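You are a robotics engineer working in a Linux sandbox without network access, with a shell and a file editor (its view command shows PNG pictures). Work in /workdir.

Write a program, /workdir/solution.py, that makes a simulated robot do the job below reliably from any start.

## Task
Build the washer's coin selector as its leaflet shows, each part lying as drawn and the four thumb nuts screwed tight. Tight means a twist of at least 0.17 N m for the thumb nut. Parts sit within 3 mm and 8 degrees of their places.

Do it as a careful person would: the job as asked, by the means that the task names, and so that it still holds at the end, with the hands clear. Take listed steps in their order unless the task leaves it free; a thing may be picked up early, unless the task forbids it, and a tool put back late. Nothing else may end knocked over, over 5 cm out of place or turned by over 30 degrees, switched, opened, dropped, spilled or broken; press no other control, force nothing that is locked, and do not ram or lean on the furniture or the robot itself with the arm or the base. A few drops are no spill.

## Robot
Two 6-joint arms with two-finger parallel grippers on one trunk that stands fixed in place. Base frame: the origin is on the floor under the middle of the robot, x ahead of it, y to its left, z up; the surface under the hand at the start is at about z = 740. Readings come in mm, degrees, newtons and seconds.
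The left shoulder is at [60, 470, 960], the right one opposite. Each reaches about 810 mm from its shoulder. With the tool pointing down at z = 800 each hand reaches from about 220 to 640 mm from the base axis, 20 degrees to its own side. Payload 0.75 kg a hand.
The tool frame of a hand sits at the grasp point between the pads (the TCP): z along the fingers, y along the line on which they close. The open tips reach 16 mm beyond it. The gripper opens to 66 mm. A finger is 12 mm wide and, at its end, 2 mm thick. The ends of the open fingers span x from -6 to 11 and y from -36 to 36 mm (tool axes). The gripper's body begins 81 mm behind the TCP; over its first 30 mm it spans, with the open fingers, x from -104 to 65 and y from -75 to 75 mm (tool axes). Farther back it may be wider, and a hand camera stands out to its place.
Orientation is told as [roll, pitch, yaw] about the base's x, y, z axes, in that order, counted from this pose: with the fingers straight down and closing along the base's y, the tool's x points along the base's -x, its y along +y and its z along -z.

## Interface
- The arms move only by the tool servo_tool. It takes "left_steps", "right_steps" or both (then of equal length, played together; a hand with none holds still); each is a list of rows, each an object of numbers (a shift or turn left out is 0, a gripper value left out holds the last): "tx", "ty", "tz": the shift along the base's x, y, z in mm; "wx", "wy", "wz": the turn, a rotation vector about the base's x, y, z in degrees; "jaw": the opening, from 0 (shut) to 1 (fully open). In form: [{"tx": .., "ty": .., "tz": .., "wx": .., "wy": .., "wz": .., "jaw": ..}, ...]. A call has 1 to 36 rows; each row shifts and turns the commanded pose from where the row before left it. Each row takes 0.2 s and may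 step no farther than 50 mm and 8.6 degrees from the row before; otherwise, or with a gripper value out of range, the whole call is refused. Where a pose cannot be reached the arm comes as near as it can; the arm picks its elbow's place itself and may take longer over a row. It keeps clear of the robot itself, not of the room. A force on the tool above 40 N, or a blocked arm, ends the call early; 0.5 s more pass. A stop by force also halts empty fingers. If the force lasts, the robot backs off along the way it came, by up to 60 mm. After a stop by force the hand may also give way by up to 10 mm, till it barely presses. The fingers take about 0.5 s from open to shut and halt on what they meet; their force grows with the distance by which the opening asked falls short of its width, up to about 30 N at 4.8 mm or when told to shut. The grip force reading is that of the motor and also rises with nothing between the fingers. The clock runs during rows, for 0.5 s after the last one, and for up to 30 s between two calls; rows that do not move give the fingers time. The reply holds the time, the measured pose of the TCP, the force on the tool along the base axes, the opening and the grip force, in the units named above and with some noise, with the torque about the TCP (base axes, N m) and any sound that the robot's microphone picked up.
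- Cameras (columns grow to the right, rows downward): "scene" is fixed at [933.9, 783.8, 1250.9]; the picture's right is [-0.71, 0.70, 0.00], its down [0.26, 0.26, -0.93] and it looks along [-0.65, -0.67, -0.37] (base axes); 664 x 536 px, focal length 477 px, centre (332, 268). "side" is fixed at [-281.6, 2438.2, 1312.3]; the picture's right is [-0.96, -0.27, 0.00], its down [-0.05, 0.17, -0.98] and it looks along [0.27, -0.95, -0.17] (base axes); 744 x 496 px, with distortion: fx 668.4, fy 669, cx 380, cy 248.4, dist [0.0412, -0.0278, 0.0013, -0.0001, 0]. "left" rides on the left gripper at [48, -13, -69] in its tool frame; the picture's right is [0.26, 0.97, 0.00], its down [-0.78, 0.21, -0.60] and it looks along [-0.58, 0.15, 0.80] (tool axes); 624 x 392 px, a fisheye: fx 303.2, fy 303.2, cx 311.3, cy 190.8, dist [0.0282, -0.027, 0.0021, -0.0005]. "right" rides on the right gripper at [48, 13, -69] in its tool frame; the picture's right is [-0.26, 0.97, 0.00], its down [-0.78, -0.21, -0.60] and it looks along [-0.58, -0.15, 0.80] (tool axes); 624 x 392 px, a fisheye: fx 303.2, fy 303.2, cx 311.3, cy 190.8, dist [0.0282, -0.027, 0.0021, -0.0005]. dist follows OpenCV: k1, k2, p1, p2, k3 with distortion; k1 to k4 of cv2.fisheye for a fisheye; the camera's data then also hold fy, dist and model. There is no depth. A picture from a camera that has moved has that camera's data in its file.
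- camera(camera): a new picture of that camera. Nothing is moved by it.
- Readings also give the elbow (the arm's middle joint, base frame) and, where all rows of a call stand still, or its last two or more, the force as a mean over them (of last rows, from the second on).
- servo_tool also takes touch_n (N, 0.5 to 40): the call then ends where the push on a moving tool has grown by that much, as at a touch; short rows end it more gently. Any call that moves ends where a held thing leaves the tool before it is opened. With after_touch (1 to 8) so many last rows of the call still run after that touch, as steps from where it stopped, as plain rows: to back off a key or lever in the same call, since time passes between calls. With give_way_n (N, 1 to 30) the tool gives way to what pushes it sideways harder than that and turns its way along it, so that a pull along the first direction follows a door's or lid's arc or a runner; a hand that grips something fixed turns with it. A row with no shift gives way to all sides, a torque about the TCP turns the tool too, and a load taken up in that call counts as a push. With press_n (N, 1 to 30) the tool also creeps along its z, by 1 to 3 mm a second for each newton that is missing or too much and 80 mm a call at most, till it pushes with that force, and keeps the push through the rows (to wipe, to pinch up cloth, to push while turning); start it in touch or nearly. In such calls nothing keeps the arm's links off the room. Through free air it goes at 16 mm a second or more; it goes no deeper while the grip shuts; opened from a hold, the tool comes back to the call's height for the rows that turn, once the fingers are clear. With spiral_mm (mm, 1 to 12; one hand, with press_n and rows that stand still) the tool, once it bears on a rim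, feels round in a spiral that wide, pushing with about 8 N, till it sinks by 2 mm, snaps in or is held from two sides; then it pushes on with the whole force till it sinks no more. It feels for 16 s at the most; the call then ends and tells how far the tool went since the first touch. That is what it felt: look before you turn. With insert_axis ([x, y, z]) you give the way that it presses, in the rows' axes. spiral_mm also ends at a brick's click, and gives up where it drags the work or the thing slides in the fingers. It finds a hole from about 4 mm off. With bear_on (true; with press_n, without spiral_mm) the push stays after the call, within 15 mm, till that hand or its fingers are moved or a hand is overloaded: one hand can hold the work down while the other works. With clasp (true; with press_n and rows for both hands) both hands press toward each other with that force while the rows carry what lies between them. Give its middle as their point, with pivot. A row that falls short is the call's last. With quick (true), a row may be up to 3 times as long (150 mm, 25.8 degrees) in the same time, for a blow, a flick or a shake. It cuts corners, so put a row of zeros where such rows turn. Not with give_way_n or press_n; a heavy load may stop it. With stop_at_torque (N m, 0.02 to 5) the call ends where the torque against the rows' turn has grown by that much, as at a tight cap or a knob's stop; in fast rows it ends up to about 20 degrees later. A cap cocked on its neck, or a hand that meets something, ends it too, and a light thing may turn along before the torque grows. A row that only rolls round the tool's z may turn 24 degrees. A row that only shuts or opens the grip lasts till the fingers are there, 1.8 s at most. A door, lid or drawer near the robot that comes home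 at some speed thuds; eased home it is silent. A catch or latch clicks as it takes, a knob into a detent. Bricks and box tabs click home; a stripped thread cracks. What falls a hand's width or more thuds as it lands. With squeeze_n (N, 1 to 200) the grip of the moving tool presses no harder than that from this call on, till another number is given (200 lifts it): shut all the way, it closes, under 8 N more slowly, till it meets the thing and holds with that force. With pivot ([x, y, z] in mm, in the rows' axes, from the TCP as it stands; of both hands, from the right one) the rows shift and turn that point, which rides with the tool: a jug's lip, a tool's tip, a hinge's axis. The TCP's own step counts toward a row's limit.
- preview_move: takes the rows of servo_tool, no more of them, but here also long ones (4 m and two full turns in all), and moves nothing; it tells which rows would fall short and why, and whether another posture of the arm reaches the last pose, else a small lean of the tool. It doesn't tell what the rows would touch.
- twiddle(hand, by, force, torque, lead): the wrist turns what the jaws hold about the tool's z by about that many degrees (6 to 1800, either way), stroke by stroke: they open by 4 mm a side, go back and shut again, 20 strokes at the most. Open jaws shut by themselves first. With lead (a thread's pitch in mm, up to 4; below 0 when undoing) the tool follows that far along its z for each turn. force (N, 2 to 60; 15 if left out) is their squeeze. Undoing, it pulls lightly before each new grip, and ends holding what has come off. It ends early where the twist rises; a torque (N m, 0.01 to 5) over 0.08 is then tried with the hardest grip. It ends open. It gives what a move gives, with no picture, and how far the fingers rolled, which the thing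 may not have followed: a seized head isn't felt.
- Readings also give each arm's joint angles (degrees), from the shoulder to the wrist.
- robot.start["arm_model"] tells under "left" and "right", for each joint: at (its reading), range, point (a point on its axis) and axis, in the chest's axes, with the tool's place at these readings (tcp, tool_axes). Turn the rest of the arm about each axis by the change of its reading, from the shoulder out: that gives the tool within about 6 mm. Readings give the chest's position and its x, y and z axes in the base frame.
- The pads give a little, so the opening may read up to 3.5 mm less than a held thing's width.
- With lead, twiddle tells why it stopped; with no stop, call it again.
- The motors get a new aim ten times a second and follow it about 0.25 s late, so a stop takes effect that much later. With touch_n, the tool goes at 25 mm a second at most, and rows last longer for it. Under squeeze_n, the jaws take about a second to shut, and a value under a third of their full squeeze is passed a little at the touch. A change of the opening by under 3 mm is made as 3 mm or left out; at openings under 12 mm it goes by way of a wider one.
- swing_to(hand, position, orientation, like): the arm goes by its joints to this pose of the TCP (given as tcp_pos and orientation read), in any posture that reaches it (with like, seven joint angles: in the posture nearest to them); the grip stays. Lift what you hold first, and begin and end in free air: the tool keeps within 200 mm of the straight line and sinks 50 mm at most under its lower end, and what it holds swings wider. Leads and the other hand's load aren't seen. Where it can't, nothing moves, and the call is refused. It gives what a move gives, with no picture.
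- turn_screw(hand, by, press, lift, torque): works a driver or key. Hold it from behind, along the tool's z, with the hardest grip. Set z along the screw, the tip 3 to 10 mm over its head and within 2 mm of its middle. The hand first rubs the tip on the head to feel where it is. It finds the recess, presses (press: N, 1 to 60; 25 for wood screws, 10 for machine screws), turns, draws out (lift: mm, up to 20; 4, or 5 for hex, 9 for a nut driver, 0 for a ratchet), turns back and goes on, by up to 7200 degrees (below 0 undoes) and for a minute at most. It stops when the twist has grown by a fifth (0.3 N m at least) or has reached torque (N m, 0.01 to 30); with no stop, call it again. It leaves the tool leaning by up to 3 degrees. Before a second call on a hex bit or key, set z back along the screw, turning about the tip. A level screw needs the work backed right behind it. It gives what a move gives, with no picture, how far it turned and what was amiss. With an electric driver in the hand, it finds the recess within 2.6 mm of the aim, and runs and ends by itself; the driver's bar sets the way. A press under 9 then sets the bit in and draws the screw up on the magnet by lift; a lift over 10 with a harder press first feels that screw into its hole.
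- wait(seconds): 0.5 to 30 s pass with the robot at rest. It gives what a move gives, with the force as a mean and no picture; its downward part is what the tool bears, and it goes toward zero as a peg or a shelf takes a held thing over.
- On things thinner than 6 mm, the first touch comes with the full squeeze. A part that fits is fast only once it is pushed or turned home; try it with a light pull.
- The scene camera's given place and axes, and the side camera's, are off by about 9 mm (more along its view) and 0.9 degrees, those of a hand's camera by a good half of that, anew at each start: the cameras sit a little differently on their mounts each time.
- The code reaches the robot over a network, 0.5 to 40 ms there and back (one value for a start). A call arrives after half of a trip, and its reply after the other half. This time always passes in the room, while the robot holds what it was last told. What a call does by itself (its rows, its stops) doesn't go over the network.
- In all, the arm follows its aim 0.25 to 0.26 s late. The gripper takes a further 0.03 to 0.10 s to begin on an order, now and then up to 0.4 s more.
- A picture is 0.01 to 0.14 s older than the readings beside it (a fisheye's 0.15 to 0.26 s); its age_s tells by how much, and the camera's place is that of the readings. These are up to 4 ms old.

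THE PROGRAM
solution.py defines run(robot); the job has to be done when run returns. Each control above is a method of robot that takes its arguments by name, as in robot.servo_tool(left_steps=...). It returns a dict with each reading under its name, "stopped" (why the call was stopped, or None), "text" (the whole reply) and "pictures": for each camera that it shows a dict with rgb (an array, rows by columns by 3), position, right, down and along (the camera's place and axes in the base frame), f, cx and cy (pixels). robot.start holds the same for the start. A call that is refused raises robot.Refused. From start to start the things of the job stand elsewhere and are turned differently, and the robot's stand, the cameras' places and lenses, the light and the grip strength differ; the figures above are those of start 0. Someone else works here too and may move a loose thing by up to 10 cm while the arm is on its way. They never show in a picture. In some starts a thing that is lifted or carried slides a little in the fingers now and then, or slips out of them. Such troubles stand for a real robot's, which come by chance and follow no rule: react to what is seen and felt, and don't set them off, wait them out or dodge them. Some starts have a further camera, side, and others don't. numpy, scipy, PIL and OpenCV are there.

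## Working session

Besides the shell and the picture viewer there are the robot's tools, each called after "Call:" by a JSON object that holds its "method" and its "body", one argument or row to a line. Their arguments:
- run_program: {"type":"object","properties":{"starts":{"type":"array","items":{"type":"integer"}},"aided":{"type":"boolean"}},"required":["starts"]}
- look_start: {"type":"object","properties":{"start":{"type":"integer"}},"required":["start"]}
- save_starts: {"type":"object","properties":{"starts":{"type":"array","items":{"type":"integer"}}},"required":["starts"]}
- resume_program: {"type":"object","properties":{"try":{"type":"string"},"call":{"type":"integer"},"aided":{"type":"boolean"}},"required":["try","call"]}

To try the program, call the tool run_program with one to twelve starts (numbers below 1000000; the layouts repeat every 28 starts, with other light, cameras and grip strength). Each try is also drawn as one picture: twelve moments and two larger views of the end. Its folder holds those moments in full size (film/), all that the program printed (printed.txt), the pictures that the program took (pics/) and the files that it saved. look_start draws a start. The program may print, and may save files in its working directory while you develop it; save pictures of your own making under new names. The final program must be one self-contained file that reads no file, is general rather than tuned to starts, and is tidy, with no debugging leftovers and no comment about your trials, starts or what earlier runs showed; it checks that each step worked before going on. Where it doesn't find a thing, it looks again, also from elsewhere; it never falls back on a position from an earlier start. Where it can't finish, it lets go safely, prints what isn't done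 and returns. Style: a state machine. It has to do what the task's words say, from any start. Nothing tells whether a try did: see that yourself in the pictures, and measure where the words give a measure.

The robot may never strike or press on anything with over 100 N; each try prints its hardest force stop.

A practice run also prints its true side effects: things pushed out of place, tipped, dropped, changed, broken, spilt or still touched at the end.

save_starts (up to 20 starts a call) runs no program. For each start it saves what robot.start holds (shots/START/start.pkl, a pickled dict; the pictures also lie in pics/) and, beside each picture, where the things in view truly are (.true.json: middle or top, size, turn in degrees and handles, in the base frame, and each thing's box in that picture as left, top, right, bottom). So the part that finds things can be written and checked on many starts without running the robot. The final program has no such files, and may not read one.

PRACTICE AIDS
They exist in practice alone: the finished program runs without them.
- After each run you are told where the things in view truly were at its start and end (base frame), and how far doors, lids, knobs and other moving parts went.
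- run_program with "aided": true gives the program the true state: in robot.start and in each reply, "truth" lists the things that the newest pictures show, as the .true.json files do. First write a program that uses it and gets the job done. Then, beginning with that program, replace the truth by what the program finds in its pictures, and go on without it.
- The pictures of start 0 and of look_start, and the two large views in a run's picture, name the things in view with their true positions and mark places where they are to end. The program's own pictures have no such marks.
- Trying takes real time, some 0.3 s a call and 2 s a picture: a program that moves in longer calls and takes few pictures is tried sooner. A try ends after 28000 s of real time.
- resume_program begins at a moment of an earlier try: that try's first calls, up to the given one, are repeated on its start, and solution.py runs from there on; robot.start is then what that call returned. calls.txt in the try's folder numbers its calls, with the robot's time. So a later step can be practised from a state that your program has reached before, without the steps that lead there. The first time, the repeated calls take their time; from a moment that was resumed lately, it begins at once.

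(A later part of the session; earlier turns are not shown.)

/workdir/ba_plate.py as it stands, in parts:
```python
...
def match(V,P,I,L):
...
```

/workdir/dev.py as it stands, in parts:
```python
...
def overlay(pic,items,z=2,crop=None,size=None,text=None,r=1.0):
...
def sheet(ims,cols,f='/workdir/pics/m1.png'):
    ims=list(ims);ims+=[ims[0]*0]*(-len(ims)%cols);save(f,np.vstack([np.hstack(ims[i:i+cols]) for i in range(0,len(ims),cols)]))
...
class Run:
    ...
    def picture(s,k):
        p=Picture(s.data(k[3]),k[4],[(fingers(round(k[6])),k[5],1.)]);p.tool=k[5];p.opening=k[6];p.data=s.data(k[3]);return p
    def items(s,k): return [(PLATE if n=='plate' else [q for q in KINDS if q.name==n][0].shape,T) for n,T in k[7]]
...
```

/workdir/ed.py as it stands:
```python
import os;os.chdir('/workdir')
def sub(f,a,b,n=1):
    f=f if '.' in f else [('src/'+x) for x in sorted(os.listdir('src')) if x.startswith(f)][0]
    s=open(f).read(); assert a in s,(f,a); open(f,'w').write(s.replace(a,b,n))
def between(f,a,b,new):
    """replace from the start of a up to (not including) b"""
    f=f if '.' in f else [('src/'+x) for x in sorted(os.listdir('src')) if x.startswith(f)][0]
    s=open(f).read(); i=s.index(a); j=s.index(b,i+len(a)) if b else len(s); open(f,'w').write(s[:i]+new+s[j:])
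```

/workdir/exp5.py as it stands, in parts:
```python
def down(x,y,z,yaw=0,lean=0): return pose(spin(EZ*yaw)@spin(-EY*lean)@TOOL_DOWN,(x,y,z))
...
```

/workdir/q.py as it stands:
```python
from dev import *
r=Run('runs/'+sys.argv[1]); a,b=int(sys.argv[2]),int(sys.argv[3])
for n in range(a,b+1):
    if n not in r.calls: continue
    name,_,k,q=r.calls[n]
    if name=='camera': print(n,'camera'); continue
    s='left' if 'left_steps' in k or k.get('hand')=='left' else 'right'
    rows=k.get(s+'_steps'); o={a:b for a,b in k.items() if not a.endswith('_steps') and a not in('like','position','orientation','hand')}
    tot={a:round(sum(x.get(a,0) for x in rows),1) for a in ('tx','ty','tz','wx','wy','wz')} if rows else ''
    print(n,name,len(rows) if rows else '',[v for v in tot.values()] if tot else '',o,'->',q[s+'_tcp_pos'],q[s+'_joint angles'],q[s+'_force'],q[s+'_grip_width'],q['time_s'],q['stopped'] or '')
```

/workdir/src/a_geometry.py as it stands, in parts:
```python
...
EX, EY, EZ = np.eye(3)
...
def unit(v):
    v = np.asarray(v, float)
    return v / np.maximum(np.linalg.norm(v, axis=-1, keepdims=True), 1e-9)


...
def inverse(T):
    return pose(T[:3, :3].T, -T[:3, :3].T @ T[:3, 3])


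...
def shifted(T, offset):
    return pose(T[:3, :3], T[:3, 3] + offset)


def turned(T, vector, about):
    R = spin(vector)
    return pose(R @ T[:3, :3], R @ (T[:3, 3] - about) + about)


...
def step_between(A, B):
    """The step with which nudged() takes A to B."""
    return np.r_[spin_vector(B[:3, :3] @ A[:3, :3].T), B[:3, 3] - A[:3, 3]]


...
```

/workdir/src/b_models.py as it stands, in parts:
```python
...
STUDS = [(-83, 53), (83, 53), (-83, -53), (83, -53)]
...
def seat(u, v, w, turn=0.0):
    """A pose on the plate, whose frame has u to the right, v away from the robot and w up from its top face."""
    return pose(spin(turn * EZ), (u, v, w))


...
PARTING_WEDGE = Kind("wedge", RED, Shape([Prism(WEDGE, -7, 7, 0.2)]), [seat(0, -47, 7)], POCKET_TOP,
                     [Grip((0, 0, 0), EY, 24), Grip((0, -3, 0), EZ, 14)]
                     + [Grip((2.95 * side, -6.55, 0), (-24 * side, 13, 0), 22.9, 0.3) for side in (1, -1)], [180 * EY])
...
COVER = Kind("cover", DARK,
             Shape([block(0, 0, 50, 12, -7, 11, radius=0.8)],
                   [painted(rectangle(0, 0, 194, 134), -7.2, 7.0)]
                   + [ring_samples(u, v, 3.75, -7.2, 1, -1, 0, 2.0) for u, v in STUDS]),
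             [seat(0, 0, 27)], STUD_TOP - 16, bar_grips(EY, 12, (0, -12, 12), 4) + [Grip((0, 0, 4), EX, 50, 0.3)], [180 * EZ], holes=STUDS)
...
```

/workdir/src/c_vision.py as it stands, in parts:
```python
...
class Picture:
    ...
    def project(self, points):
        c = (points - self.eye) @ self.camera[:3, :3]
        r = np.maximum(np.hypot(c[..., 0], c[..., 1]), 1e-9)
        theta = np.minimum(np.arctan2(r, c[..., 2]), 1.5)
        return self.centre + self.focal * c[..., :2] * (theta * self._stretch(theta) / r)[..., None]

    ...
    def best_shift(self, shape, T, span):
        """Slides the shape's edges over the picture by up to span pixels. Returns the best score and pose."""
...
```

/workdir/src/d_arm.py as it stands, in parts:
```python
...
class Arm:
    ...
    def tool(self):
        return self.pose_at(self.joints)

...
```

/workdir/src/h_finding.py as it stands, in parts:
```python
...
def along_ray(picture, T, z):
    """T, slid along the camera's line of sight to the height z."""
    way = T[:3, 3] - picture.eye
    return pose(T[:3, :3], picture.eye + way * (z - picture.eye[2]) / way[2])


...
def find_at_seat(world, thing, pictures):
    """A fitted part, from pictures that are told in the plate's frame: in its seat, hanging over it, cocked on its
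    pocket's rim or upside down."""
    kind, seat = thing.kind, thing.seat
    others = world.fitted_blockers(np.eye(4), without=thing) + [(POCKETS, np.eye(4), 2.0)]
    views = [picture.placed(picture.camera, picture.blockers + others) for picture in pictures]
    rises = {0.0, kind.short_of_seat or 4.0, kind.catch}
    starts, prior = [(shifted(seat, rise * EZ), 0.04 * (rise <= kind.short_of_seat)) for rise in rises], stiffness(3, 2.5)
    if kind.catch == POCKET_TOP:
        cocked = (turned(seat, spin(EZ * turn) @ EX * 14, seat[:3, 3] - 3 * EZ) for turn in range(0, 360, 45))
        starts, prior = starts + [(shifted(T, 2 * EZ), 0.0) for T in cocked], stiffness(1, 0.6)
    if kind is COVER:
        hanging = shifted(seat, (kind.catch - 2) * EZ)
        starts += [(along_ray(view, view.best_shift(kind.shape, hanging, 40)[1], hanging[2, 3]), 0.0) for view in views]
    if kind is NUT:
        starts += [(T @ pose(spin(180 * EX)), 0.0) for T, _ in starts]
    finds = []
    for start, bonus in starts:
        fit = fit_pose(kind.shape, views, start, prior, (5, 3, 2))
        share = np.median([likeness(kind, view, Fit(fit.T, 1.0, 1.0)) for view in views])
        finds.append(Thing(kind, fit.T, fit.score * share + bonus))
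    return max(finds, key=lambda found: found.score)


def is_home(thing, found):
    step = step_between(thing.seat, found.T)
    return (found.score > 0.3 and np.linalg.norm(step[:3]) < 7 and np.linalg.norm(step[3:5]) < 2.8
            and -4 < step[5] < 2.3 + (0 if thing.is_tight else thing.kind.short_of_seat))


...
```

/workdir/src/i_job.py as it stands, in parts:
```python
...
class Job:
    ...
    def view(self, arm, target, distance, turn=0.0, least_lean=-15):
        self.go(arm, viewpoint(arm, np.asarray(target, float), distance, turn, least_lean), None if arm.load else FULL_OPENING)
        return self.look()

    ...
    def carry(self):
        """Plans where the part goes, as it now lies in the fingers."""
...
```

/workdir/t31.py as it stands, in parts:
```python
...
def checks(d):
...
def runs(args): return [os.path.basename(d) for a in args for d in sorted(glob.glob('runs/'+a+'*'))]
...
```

```bash
cd /workdir && awk -F'[][]' '$2>=671 && $2<=740' runs/033_start24/notes.txt | cut -c1-170; grep -h "CHECK cover" runs/03*/notes.txt runs/028*/notes.txt;  grep -h "INSPECT cover" runs/03*/notes.txt runs/028*/notes.txt
```

```text
[671]   sight 0.68 438 [-0.08 -0.06 -0.28  0.5  -0.36  0.01]
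[671]   INSPECT long ramp 0.82 [ 0.75 -0.28  0.03 -0.33  0.26 -0.06]
[671]   INSPECT spacer 0.74 [ 1.28  0.3   0.09  0.32 -0.13  0.1 ]
[671]   INSPECT spacer 0.74 [ 0.53  0.08 -1.96  0.38 -0.73 -0.18]
[671]   INSPECT short ramp 0.86 [ 0.34 -0.05  0.08  0.2   0.12 -0.13]
[671]   INSPECT spacer 0.74 [ 1.89 -0.03  0.03 -0.07 -0.51 -0.05]
[671]   INSPECT spacer 0.76 [ 0.9   0.17  0.58  0.11 -0.53 -0.1 ]
[671]   INSPECT switch 0.82 [-0.27 -0.17  0.04 -0.33 -0.06 -0.27]
[671]   INSPECT magnet 0.74 [-0.03 -0.15  0.02  0.2  -0.19 -0.8 ]
[671]   INSPECT roller 0.78 [ 1.24 -0.29 -0.14  0.29 -0.53 -0.05]
[671]   INSPECT cradle 0.82 [-0.01 -0.22  0.48  0.01 -0.42 -0.27]
[671]   INSPECT wedge 0.83 [-0.11 -0.22  0.14 -0.44 -0.1  -0.54]
[671]   INSPECT lever 0.79 [ 0.63 -0.25  0.58  0.22 -0.38 -0.31]
[671]   INSPECT anvil 0.85 [-0.05 -1.48 -0.56  0.53 -0.24 -1.11]
[671] == choose spacer right
[671]   plan cover left cost 5.17 seat leans 35.00 34.73 width 12 [540.81 225.47 776.67]
[671] == approach cover right
[674]   seen 0.78 [-0.18  0.69  0.12 -0.02  1.44 -0.78]
[674] == grasp cover left
[678]   down [-0.09 -0.   -0.1   0.48  1.62 -0.58] trim [-0.21 -0.11  0.06  0.08 -0.15 -0.32]
[678]   near 0.74 0.52 [-0.62 -0.98  0.08  0.48  0.06  0.44]
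[681]   down [ 0.24 -0.28 -0.17 -0.38  0.18 -0.19] trim [-0.15 -0.04 -0.03 -0.1  -0.03 -0.32]
[681]   near 0.65 0.53 [ 0.01 -0.9  -0.58 -0.32  1.06 -0.77]
[682]   grip 13.40 of 12 19.50 [-0.02  0.01  0.04  0.52 -0.75  0.02]
[684]   load 0.67 0.60 [-0.29 -0.24  0.57  0.56  0.05  0.67] [-1.52  0.05 15.55]
[684] == carry cover left
[686]   load 0.69 0.62 [ 0.03  0.5   0.12 -0.15 -0.04  0.24] [-1.67  0.02 15.79]
[686]   sight 0.72 183 [ 0.13 -0.18 -0.01 -0.21  0.17  0.48]
[686] == insert cover left
[689]   down [ 0.35 -0.03 -0.21 -0.21  3.08 -4.45] trim [-0.14  0.1  -0.86  0.04  0.36 -0.62]
[689]   load 0.71 0.62 [-0.17 -0.82  0.23 -0.   -0.03 -0.18] [-1.53  0.02 15.37]
[689]   sight 0.71 179 [ 0.05 -0.07 -0.01 -0.01  0.3   0.52]
[692]   down [ 0.84  0.75 -0.11 -0.13 -0.28  0.16] trim [-0.14  0.02 -0.66  0.02  0.2  -0.59]
[692]   load 0.70 0.62 [ 0.04  0.48  0.23 -0.16 -0.04  0.28] [-1.68  0.01 15.83]
[692]   sight 0.73 185 [ 0.04 -0.06  0.01 -0.27  0.24  0.35]
[694]   load 0.70 0.62 [-0.06 -0.77  0.49 -0.02 -0.03 -0.14] [-1.54  0.03 15.41]
[694]   sight 0.71 177 [-0.01 -0.06  0.01  0.08  0.49  0.38]
[694]   peck 1 True [ 0.33  1.6  15.54] depth 5.46 of 4.20 tilt 1.58
[694] == put_home cover left
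[695]   home [-0.05  0.32  0.14  3.14  0.86  5.82]
[696]   load 0.64 0.54 [-0.77  0.52  0.63 -0.01  0.17 -0.32] [-1.53  0.22 15.22]
[696]   sight 0.70 159 [-0.02  0.02 -0.04  0.39 -0.03  0.21]
[696]   peck 1 True [2.03 2.02 5.82] depth 15.18 of 4.50 tilt 0.70
[698] == check cover left
[699]   sight 0.66 343 [ 0.03  0.01 -0.21 -0.01 -0.29  0.18]
[701]   sight 0.69 332 [ 0.23  0.07  0.01 -0.02 -0.47 -0.13]
[701]   CHECK cover 2 0.40 [ 1.15  0.42  0.02  0.08  0.13 -1.31]
[701] == choose cover left
[701]   plan nut left cost 0.00 seat leans 0.00 0.25 width 25 [417.01 301.15 757.5 ]
[701] == approach nut left
[703]   seen 0.52 [-0.26  0.08  0.   -3.49 -0.68  0.54]
[703] == grasp nut left
[707]   down [-0.2  -0.06 -0.14 -0.54  0.24  0.08] trim [-0.07  0.14 -0.25  0.2   0.23 -0.35]
[707]   near 0.70 0.58 [-0.04  0.37 -0.29  0.42  0.75  1.78]
[710]   down [ 0.22  0.14 -0.05  0.11 -0.22  0.65] trim [-0.01  0.14 -0.14  0.08  0.05 -0.22]
[710]   near 0.76 0.65 [ 0.29 -0.11 -3.23  0.22  0.12  0.41]
[711]   grip 24.00 of 25 20.40 [-0.01 -0.02 -0.2   1.82 -0.25 -0.08]
[713]   load 0.70 0.55 [-0.74  2.55  0.03  1.56 -0.05  0.28] [ 3.35 -0.05 15.45]
[713] == carry nut left
[715]   load 0.83 0.71 [ 0.35 -1.82 -0.01  0.4  -0.01 -0.64] [ 3.75 -0.06 14.81]
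[715]   sight 0.65 228 [ 0.17  0.06 -0.07  0.48  0.33  0.45]
[715] == insert nut left
[718]   down [-0.11  0.03 -0.1  -1.02  0.48 -1.28] trim [ 0.01  0.29 -0.78  0.1   0.55 -0.11]
[718]   load 0.79 0.74 [ 0.68 -1.04 -0.03  0.46  0.01 -0.74] [ 3.81 -0.04 14.71]
[718]   sight 0.65 194 [ 0.17 -0.01 -0.01  0.39  0.39  0.42]
[721]   down [ 0.95  0.51  0.13  0.34  0.49 -1.71] trim [ 0.02  0.14 -0.7  -0.05  0.53  0.02]
[721]   load 0.85 0.78 [ 0.44 -1.82 -0.01  0.33  0.02 -0.5 ] [ 3.68 -0.03 14.95]
[721]   sight 0.60 184 [ 0.38  0.1  -0.   -0.2   1.01 -1.4 ]
[724]   down [ 0.09  0.12  0.05 -0.08 -0.78  0.49] trim [ 0.05  0.06 -0.48 -0.03  0.39  0.07]
[724]   load 0.85 0.76 [ 0.35 -1.86 -0.    0.34  0.02 -0.51] [ 3.69 -0.03 14.94]
[724]   sight 0.61 190 [ 0.18 -0.   -0.07  0.31  0.3   0.27]
[727]   down [-0.05 -0.02  0.1  -0.41 -0.3   0.9 ] trim [ 0.08  0.16 -0.57 -0.02  0.43  0.15]
[727]   load 0.86 0.79 [ 0.36 -1.56 -0.01  0.39  0.02 -0.6 ] [ 3.74 -0.03 14.85]
[727]   sight 0.62 197 [ 0.24  0.12 -0.06  0.3   0.21  0.45]
[729]   load 0.77 0.64 [-0.2   0.69  0.01 -0.19  0.02  0.25] [ 3.16 -0.02 15.7 ]
[729]   sight 0.66 175 [ 0.04  0.06 -0.02  0.13  0.29  0.26]
[729]   peck 1 True [ 0.16  0.09 10.12] depth 6.88 of 4.20 tilt 3.03
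[729] == put_home nut left
[730]   home [ 0.64  0.23 -0.25  1.03  0.48  5.53]
[731]   load 0.86 0.71 [ 0.39 -1.84 -0.    0.04 -0.02 -0.54] [ 3.39 -0.06 14.91]
[731]   sight 0.68 166 [ 0.01 -0.02 -0.04  0.35  0.18  0.01]
[731]   peck 1 True [0.03 0.03 6.47] depth 10.53 of 4.50 tilt 0.64
[733] == check nut left
[734]   sight 0.60 381 [ 0.01 -0.04 -0.03  0.24 -0.58  0.03]
[736]   sight 0.74 295 [ 0.13  0.05  0.02  0.11 -0.5  -0.43]
[736]   CHECK nut 2 0.87 [ 0.43 -0.5  -0.19 -0.1   0.06  6.22]
[736] == choose nut left
[736] == start_nut nut left
[736] ! stroke left 288 0.25
[736] == turn_nut nut left
[740]   down [-0.12 -0.03 -0.06  0.97  1.7  -0.23] trim [-0.19  0.26 -0.55  0.06  0.39 -0.26]
[740]   nut 0.72 [ 0.48 -0.17  0.13] height 6.00
[774]   CHECK cover 2 0.55 [ 0.4  -0.06  0.03  0.09 -0.19 -0.54]
[702]   CHECK cover 2 0.57 [ 0.58 -0.18 -0.11  0.66  0.57 -0.4 ]
[636]   CHECK cover 2 0.60 [-0.25  0.07  0.18 -0.57  0.01 -0.69]
[584]   CHECK cover 2 0.47 [ 0.56  0.   -0.29 -0.89  0.56 -0.57]
[1018]   CHECK cover 2 0.60 [-0.07 -0.    0.17  0.11 -0.19 -0.22]
[700]   CHECK cover 2 0.51 [ 0.19 -0.13 -0.37  0.16 -0.01 -0.51]
[705]   CHECK cover 2 0.62 [ 0.46  0.2  -0.34  0.24 -0.16 -0.38]
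[666]   CHECK cover 2 0.59 [ 0.03 -0.04  0.56 -0.76 -0.47 -0.61]
[788]   CHECK cover 2 0.35 [-1.21 -0.08  0.01  0.96  0.93 22.86]
[790]   CHECK cover 3 0.28 [-0.49 -0.18 -0.26 -0.25  0.77 -1.17]
[792]   CHECK cover 4 0.30 [ 0.19  0.01 -0.06 -0.44  0.61 -1.75]
[910]   CHECK cover 2 0.64 [-0.07  0.02 -0.14 -0.21 -0.21 -0.88]
[701]   CHECK cover 2 0.40 [ 1.15  0.42  0.02  0.08  0.13 -1.31]
[683]   CHECK cover 2 0.58 [-0.05 -0.32 -0.66 -0.47  0.17 -0.7 ]
[683]   CHECK cover 2 0.43 [-0.2  -0.09 -0.01  0.41 -0.57 -0.54]
[713]   CHECK cover 2 0.60 [ 0.11 -0.33 -0.46  0.01  0.41 -0.57]
[612]   CHECK cover 2 0.61 [ 0.06  0.54 -0.09 -0.36 -0.43 -1.53]
[580]   CHECK cover 2 0.53 [-0.9  -0.11 -0.05  0.96 -0.29 -0.14]
[559]   CHECK cover 2 0.59 [-0.17  0.14 -0.12  0.14 -0.08 -1.3 ]
[671]   CHECK cover 2 0.61 [ 0.36 -0.28  0.12 -0.27  0.36 -0.95]
[758]   CHECK cover 2 0.62 [-0.2   0.1  -0.1  -0.5  -0.71 -0.76]
[1488]   INSPECT cover 0.67 [ 0.07 -0.13  0.14  0.49  0.08 -0.33]
[1390]   INSPECT cover 0.66 [ 0.26 -0.06  0.07  0.97  0.63 -0.53]
[1257]   INSPECT cover 0.66 [ 0.01 -0.07 -0.07 -0.83  0.53 -0.28]
[1662]   INSPECT cover 0.66 [-0.19 -0.11  0.37  0.37 -0.07 -0.5 ]
[1379]   INSPECT cover 0.66 [ 0.13 -0.07 -0.29  0.61 -0.28 -0.36]
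[1372]   INSPECT cover 0.68 [ 0.26 -0.01 -0.39 -0.08 -0.48 -0.5 ]
[1312]   INSPECT cover 0.66 [ 0.13 -0.1   0.24 -0.63 -0.72 -0.49]
[1549]   INSPECT cover 0.65 [-0.05 -0.16 -0.07 -0.16 -0.56 -0.66]
[1573]   INSPECT cover 0.69 [-0.12 -0.14 -0.03 -0.52  0.63 -0.22]
[1309]   INSPECT cover 0.61 [ 0.02 -0.2  -0.06  0.43 -0.8  -0.62]
[1400]   INSPECT cover 0.67 [ 0.15 -0.14 -0.24  0.58  0.45 -0.6 ]
```

```bash
cd /workdir && cat > t53.py <<'EOF'
from dev import *
r=Run('runs/033_start24');ims=[]
for k in r.keeps:
    if (k[1]=='load' and k[2] in(694,696)) or (k[1]=='check' and k[2]==701):
        p=r.picture(k);ims.append(overlay(p,r.items(k),z=1.5,text=f'{k[2]} {k[1]}',r=.7))
sheet(ims,2)
EOF
python3 t53.py; python3 q.py 033_start24 692 699
```

```text
692 camera
693 swing_to   {} -> [488.4, -37.5, 820.5] [42.4, 60.5, 0.0, 43.3, 31.5, 55.2, 124.4] [-7.1, 6.1, 4.0] 13.4 1082.6 
694 camera
695 servo_tool 17 [0.5, -0.1, -14.9, 0.0, 0.0, 0.0] {} -> [491.0, -37.4, 810.3] [42.2, 61.8, 0.0, 42.9, 32.1, 54.5, 123.2] [-8.3, 10.3, 9.2] 13.4 1087.3 
696 camera
697 servo_tool 1 [0, 0, 0, 0, 0, 0] {} -> [490.2, -38.2, 807.5] [42.4, 62.0, 0.0, 43.1, 32.0, 53.9, 123.2] [5.2, -3.2, 5.0] 19.2 1089.2 
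698 servo_tool 8 [4.6, 0.7, 62.0, -1.1, -1.5, -0.1] {} -> [490.4, -36.2, 844.1] [42.3, 59.3, 0.0, 41.1, 30.0, 58.6, 126.2] [11.9, -10.6, -5.5] 66.0 1091.7 
699 camera
```

View /workdir/pics/m1.png

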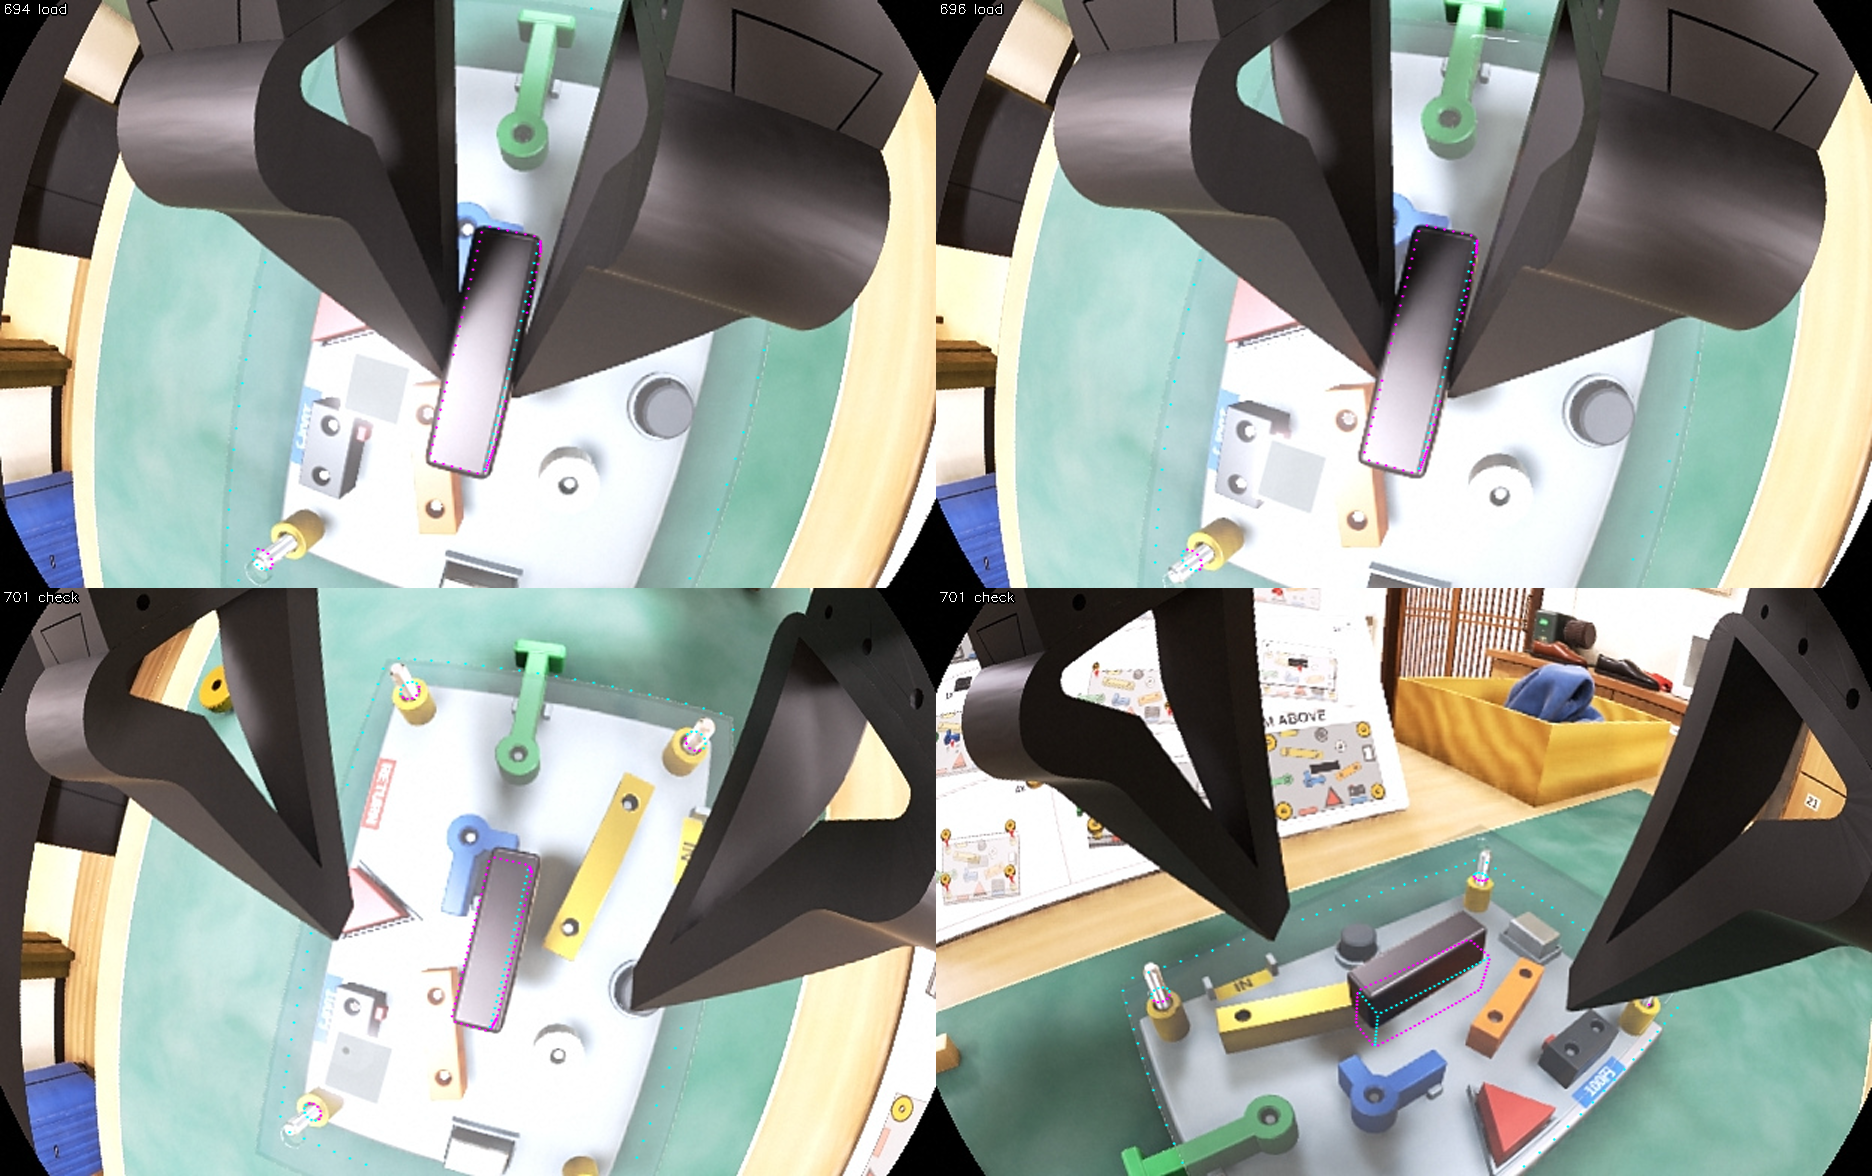

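```bash
cd /workdir && cat t31.py
```

```text
"""replays the checks of whole runs: t31.py runs"""
from dev import *
import dev
from multiprocessing import Pool
from collections import defaultdict
def checks(d):
    r=Run('runs/'+d);S=pickle.load(open(f'runs/{d}/states.pkl','rb'));out=[];groups=[]
    for k in r.keeps:
        if k[1]!='check': continue
        if groups and k[2]-groups[-1][-1][2]<=3 and k[7][0][0]==groups[-1][0][7][0][0] and len(groups[-1])<4: groups[-1].append(k)
        else: groups.append([k])
    for ks in groups:
        if len(ks)<2: continue
        job,name=load_state(d,ks[0][2]-2);w=job.world;kind=[q for q in KINDS if q.name==ks[0][7][0][0]][0]
        seat=min(kind.seats,key=lambda s:np.linalg.norm((s-ks[0][7][0][1])[:3,3]));job.thing=([t for t in w.things if t.seat is seat]+[Thing(kind,None,seat=seat)])[0]
        pics=[]
        for k in ks:
            p=r.picture(k);p.blockers+=[(MAT_SLAB,inverse(w.plate)@w.mat,0.)]+w.fitted_blockers(np.eye(4),without=job.thing);pics.append(p)
        out.append((d,ks[0][2],job,pics))
    return out
def runs(args): return [os.path.basename(d) for a in args for d in sorted(glob.glob('runs/'+a+'*'))]
def one(d):
    out=[]
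    for d,n,job,pics in checks(d):
        th=job.thing
        for m in sorted({2,len(pics)}):
            f=find_at_seat(job.world,th,pics[:m]);top=EZ*th.kind.shape.corners[:,2].max()
            out.append((th.kind.name,d,n,m,f.score,step_between(th.seat,f.T),carry(f.T,top)-carry(th.seat,top),is_home(th,f)))
    return out
if __name__=='__main__':
    with Pool(2) as P: R=sum(P.map(one,runs(sys.argv[1:]),1),[])
    for k in KINDS:
        Q=[r for r in R if r[0]==k.name]
        if not Q: continue
        ok=[r for r in Q if r[-1]];a=np.array([np.r_[r[4],np.linalg.norm(r[5][:2]),abs(r[5][2]),np.hypot(*r[6][:2]),r[6][2]-k.short_of_seat] for r in ok])
        print(k.name,len(Q),'score/tilt/yaw/topxy/topz  min',a.min(0),'med',np.median(a,0),'max',a.max(0))
        for r in Q:
            if not r[-1] or np.hypot(*r[6][:2])>1.5 or abs(r[6][2]-k.short_of_seat)>1.6 or r[4]<.45: print('    ',r[1],r[2],r[3],'%.2f'%r[4],r[5],'top',r[6],r[7])
```

```bash
cd /workdir && python3 - <<'EOF'
from ed import *
sub('h','''        hanging = shifted(seat, (kind.catch - 2) * EZ)
        starts += [(along_ray(view, view.best_shift(kind.shape, hanging, 40)[1], hanging[2, 3]), 0.0) for view in views]
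''','''        hanging = shifted(seat, (kind.catch - 2) * EZ)
        starts += [(along_ray(view, view.best_shift(kind.shape, hanging, 40)[1], hanging[2, 3]), 0.0) for view in views]
        for u, v in STUDS + [(83, 0), (-83, 0), (0, 53), (0, -53)]:
            tilt = np.degrees((kind.catch - 2) / 2 / np.hypot(u, v))
            starts.append((turned(seat, tilt * unit(np.cross(EZ, [u, v, 0])), seat[:3, 3] + [u, v, -11]), 0.0))
''')
sub('h','''    """A fitted part, from pictures that are told in the plate's frame: in its seat, hanging over it, cocked on its
    pocket's rim or upside down."""''','''    """A fitted part, from pictures that are told in the plate's frame: in its seat, hanging over it, cocked on its
    pocket's rim or on some of the studs, or upside down."""''')
EOF
cat > t54.py <<'EOF'
from t31 import *
def one(d):
    out=[]
    for d,n,job,pics in checks(d):
        th=job.thing
        if th.kind is not COVER: continue
        for m in sorted({2,len(pics)}):
            f=find_at_seat(job.world,th,pics[:m]);out.append(f'{d} {n} {m} {f.score:.2f} {step_between(th.seat,f.T)} {is_home(th,f)}')
    return out
if __name__=='__main__':
    with Pool(2) as P: print('\n'.join(sum(P.map(one,runs(sys.argv[1:]),1),[])))
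EOF
python3 t54.py 028 030 032 033
```

```text
028_start16 612 2 0.60 [ 0.05  0.55 -0.12 -0.37 -0.44 -1.51] True
028_start19 580 2 0.52 [-0.92 -0.11 -0.05  0.94 -0.32 -0.18] True
028_start27 559 2 0.58 [-0.19  0.11 -0.11  0.15 -0.08 -1.3 ] True
028_start5 671 2 0.60 [ 0.36 -0.3   0.12 -0.29  0.36 -0.95] True
028_start6 758 2 0.61 [-0.21  0.12 -0.1  -0.49 -0.7  -0.76] True
030_start1 774 2 0.52 [ 0.27 -0.05  0.02  0.14 -0.08 -0.62] True
030_start21 702 2 0.54 [ 0.59 -0.19 -0.1   0.67  0.57 -0.4 ] True
030_start4 636 2 0.60 [-0.26  0.08  0.19 -0.55  0.01 -0.69] True
032_start0 584 2 0.47 [ 0.58 -0.01 -0.3  -0.89  0.55 -0.58] True
032_start11 1018 2 0.60 [-0.06  0.02  0.17  0.12 -0.19 -0.22] True
032_start15 700 2 0.51 [ 0.2  -0.14 -0.37  0.16 -0.02 -0.5 ] True
032_start22 705 2 0.61 [ 0.44  0.19 -0.35  0.23 -0.15 -0.37] True
032_start3 666 2 0.60 [ 0.   -0.06  0.57 -0.76 -0.47 -0.61] True
032_start8 788 2 0.65 [-0.19 -0.15  0.06  6.07  4.97 18.43] False
032_start8 788 4 0.60 [-0.17 -0.21 -0.05  6.16  4.93 18.41] False
032_start9 910 2 0.63 [-0.07  0.03 -0.14 -0.22 -0.21 -0.89] True
033_start24 701 2 0.57 [ 0.14 -6.55  0.67 -1.77  1.66  9.7 ] False
033_start4 683 2 0.58 [-0.05 -0.32 -0.66 -0.45  0.17 -0.68] True
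033_start7 683 2 0.43 [-0.19 -0.08 -0.01  0.41 -0.57 -0.53] True
033_start8 713 2 0.59 [ 0.09 -0.34 -0.48  0.01  0.41 -0.57] True
```

```bash
cd /workdir && cat > t55.py <<'EOF'
import glob,re,numpy as np
def nums(s): return [float(x) for x in re.findall(r'-?\d+\.?\d*',s)]
rows=[]
for d in sorted(glob.glob('runs/028_*')+glob.glob('runs/030_*')+glob.glob('runs/032_*')+glob.glob('runs/033_*')):
    near=[];kind=''
    for l in open(d+'/notes.txt'):
        m=re.match(r'\[(\d+)\] +(.*)',l)
        if not m: continue
        t=m[2]
        if t.startswith('== grasp'): near=[];kind=t[9:]
        if t.startswith('near'): near.append(nums(t)[0])
        if t.startswith('grip') and near:
            v=nums(t);rows.append((min(near)/max(near),d[5:],int(m[1]),kind,near,v[0],v[1],-4<v[0]-v[1]<2.5,len(near)))
rows.sort();print(len(rows),sum(not r[7] for r in rows),np.bincount([r[8] for r in rows]))
for r in rows[:22]: print('%.2f'%r[0],*r[1:])
print('failed')
for r in rows:
    if not r[7]: print('%.2f'%r[0],*r[1:])
EOF
python3 t55.py
```

```text
542 11 [  0  77 433  24   8]
0.42 033_start12 289 wedge left [0.81, 0.79, 0.34, 0.38] 0.0 22.9 False 4
0.47 030_start21 161 long ramp right [0.76, 0.76, 0.36, 0.37] 11.6 12.0 True 4
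0.57 030_start21 302 magnet right [0.51, 0.88, 0.89, 0.89] 14.5 16.0 True 4
0.64 032_start15 1229 nut left [0.55, 0.35] 23.5 25.0 True 2
0.69 030_start17 806 spacer right [0.62, 0.43] 12.8 14.0 True 2
0.70 033_start2 256 wedge right [0.91, 0.64, 0.67] 19.5 24.0 False 3
0.71 032_start8 184 anvil right [0.93, 0.66] 12.8 14.0 True 2
0.71 032_start0 211 anvil right [0.91, 0.65] 13.0 14.0 True 2
0.72 033_start7 664 cover left [0.74, 0.53] 13.3 12.0 True 2
0.73 028_start5 975 nut left [0.54, 0.74] 23.6 25.0 True 2
0.73 033_start8 179 anvil right [0.93, 0.68] 12.8 14.0 True 2
0.74 032_start11 290 anvil right [0.81, 0.6] 12.8 14.0 True 2
0.74 033_start4 570 spacer left [0.7, 0.52] 12.0 14.0 True 2
0.75 030_start4 1224 nut left [0.48, 0.39, 0.52, 0.51] 23.4 25.0 True 4
0.77 030_start1 538 cradle right [0.71, 0.55, 0.55] 34.8 36.0 True 3
0.79 030_start4 191 anvil right [0.96, 0.76] 20.9 22.0 True 2
0.80 030_start14 211 anvil right [0.9, 0.72] 12.7 14.0 True 2
0.81 032_start0 1082 nut right [0.77, 0.62] 23.5 25.0 True 2
0.81 032_start15 543 spacer right [0.83, 0.67] 12.8 14.0 True 2
0.81 033_start24 1147 nut right [0.63, 0.78] 24.0 25.0 True 2
0.82 030_start21 218 anvil right [0.96, 0.79] 12.8 14.0 True 2
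0.82 033_start24 287 anvil right [0.91, 0.75] 13.0 14.0 True 2
failed
0.42 033_start12 289 wedge left [0.81, 0.79, 0.34, 0.38] 0.0 22.9 False 4
0.70 033_start2 256 wedge right [0.91, 0.64, 0.67] 19.5 24.0 False 3
0.88 033_start2 284 wedge right [0.89, 0.79, 0.78] 0.0 22.9 False 3
0.92 030_start17 284 anvil left [0.71, 0.65] 0.0 14.0 False 2
0.92 030_start1 243 magnet right [0.67, 0.73] 20.8 16.0 False 2
0.95 030_start17 296 anvil left [0.77, 0.73] 0.0 14.0 False 2
0.95 030_start12 446 wedge left [0.87, 0.83] 0.0 22.9 False 2
0.97 030_start17 270 anvil left [0.61, 0.59] 0.0 14.0 False 2
0.97 028_start6 434 lever left [0.77, 0.78, 0.79] 0.0 58.0 False 3
0.99 033_start2 269 wedge right [0.79, 0.8] 6.5 22.9 False 2
1.00 028_start16 377 lever left [0.82, 0.82, 0.82] 0.0 58.0 False 3
```

```bash
cd /workdir && awk -F'[][]' '$2>=425 && $2<=460' runs/030_start12/notes.txt | cut -c1-170; cat > t56.py <<'EOF'
from dev import *
ims=[]
for d,ns in (('030_start12',range(436,447)),('033_start12',(282,285,288,293))):
    r=Run('runs/'+d)
    for k in r.keeps:
        if k[2] in ns and k[1] in('near','seen'):
            p=r.picture(k);it=r.items(k);T=it[0][1];ims.append(overlay(p,it,crop=(p.project(T[:3,3]),100),size=500,text=f'{d} {k[2]} {k[1]}',r=.7));L=inverse(p.tool)@T
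            print(d,k[2],'tool z',p.tool[:3,2],'y',p.tool[:3,1],'part z',T[:3,2],'at',T[:3,3],'open',p.opening);print(carry(L,PARTING_WEDGE.shape.corners).round(1).tolist())
sheet(ims,3)
EOF
python3 t56.py
```

```text
[425]   down [-0.   -0.08 -0.01 -0.48  0.47 -1.54] trim [ 0.18 -0.32  0.35 -0.14 -0.25  0.2 ]
[425]   load 0.79 0.50 [ 0.05 -0.49  0.01  0.15 -0.1  -0.47] [ 2.72 -0.04 16.59]
[425]   sight 0.74 299 [ 0.27  0.04 -0.18  0.   -0.27  0.16]
[428]   down [-0.04  0.09  0.03  0.14  0.41 -0.18] trim [ 0.13 -0.32  0.35 -0.08 -0.27  0.16]
[428]   load 0.72 0.49 [-0.15 -0.34 -0.04  0.18 -0.13 -0.55] [ 2.75 -0.07 16.52]
[428]   sight 0.72 314 [ 0.23  0.04 -0.16  0.35 -0.27 -0.03]
[430]   load 0.89 0.61 [-0.78 -0.2  -0.23  0.36  0.   -0.77] [ 2.93  0.06 16.3 ]
[430]   sight 0.71 289 [ 0.2   0.04 -0.19  0.13 -0.32  0.23]
[430]   peck 0 [-0.6   1.16 -0.02] catch 4.00
[430] == put_home magnet left
[431]   home [ 0.17 -0.01 -0.2   0.84  1.86 -0.34]
[433] == check magnet left
[434]   sight 0.69 599 [ 0.07 -0.09 -0.01  0.19 -0.19  0.29]
[436]   sight 0.75 342 [ 0.07 -0.06  0.17  0.23  0.1   0.05]
[436]   CHECK magnet 2 0.67 [ 0.09 -1.19  3.3   0.15 -0.02 -1.14]
[436] == choose magnet left
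[436]   plan wedge left cost 23.08 relay leans 41.39 37.48 width 22.90 [635.01  39.56 750.74]
[436] == approach wedge left
[438]   seen 0.85 [ 0.37  1.01  0.56  1.32 -0.83  1.44]
[438] == grasp wedge left
[442]   down [ 0.29  0.38  0.13 -1.25  1.01 -5.37] trim [ 0.02 -0.39  0.03 -0.09 -0.11  0.17]
[442]   near 0.87 0.78 [-0.53  0.19  0.29 -0.18 -0.24  0.45]
[445]   down [ 0.15  0.04  0.05 -0.86 -0.01 -0.  ] trim [ 0.08 -0.31 -0.11 -0.23 -0.16  0.32]
[445]   near 0.83 0.75 [-0.05 -0.14 -0.72 -0.26  0.1   0.12]
[446]   grip 0.00 of 22.90 19.20 [-0.18 -0.24 -0.11  1.03 -0.52  2.28]
[446] == give_up_hold wedge left
[446] ! give up hold
[448] == choose wedge left
[448]   plan wedge left cost 27.63 relay leans 39.62 45.57 width 22.90 [635.9   38.58 752.74]
[448] == approach wedge left
[450]   seen 0.08 [ 51.31  24.35 110.31  -3.98   9.82  -2.95]
[450] == choose wedge left
[450] == search wedge left
[456]   found wedge 0.74 [689.67  30.83 747.06] tilt 0.08
[456] == choose wedge left
[456] == make_way wedge left
[456] ! no plan wedge [689.67  30.83 747.06] 0.08
[456] == search wedge left
[460]   found wedge 0.79 [689.76  30.68 747.43] tilt 0.20
[460] == choose wedge left
[460] == make_way wedge left
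[460] ! no plan wedge [689.76  30.68 747.43] 0.20
[460] == search wedge left
030_start12 438 tool z [ 0.61 -0.24 -0.75] y [ 0.13  0.97 -0.2 ] part z [0.38 0.19 0.91] at [636.34  38.73 752.17] open 57.0
[[25.4, -12.8, 60.4], [34.0, 8.1, 47.5], [38.7, -16.6, 36.8], [13.3, -12.1, 53.4], [21.9, 8.8, 40.6], [26.6, -15.9, 29.9]]
030_start12 442 tool z [ 0.6  -0.23 -0.77] y [ 0.12  0.97 -0.19] part z [0.38 0.2  0.9 ] at [636.16  38.48 752.62] open 41.1
[[14.7, -12.5, 46.2], [23.5, 8.6, 33.8], [28.3, -15.9, 22.8], [2.7, -11.7, 39.1], [11.5, 9.4, 26.7], [16.3, -15.0, 15.6]]
030_start12 445 tool z [ 0.6  -0.23 -0.76] y [ 0.12  0.97 -0.21] part z [0.38 0.19 0.9 ] at [635.9   38.58 752.74] open 41.1
[[3.9, -10.1, 31.5], [12.3, 11.1, 19.1], [17.5, -13.2, 8.0], [-8.1, -9.5, 24.4], [0.2, 11.8, 12.1], [5.4, -12.6, 0.9]]
033_start12 282 tool z [ 0.57 -0.28 -0.77] y [ 0.01 -0.94  0.35] part z [0.37 0.2  0.91] at [635.51  38.03 752.63] open 31.8
[[-1.6, 10.8, 30.4], [-6.5, -11.1, 17.2], [-16.7, 12.3, 7.6], [10.0, 12.8, 22.8], [5.1, -9.1, 9.7], [-5.1, 14.3, 0.1]]
033_start12 285 tool z [ 0.58 -0.27 -0.77] y [ 0.01 -0.94  0.34] part z [0.36 0.21 0.91] at [633.3   36.75 753.63] open 31.8
[[-2.2, 10.8, 28.7], [-7.0, -11.6, 16.4], [-17.2, 11.5, 5.9], [9.4, 12.5, 21.1], [4.6, -9.9, 8.8], [-5.6, 13.2, -1.7]]
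033_start12 288 tool z [ 0.6  -0.3  -0.74] y [-0.02 -0.93  0.36] part z [0.33 0.19 0.92] at [634.72  35.44 754.25] open 31.8
[[0.7, 8.7, 31.5], [-4.3, -13.2, 18.2], [-14.6, 10.3, 9.0], [12.2, 10.7, 23.7], [7.2, -11.1, 10.5], [-3.1, 12.4, 1.2]]
033_start12 293 tool z [ 0.64 -0.27 -0.72] y [ 0.01  0.94 -0.34] part z [0.   0.01 1.  ] at [660.07  37.42 746.97] open 57.0
[[19.0, -11.0, 77.9], [10.8, 13.3, 73.6], [32.3, 4.2, 59.6], [10.5, -15.7, 67.9], [2.2, 8.6, 63.5], [23.8, -0.5, 49.5]]
```

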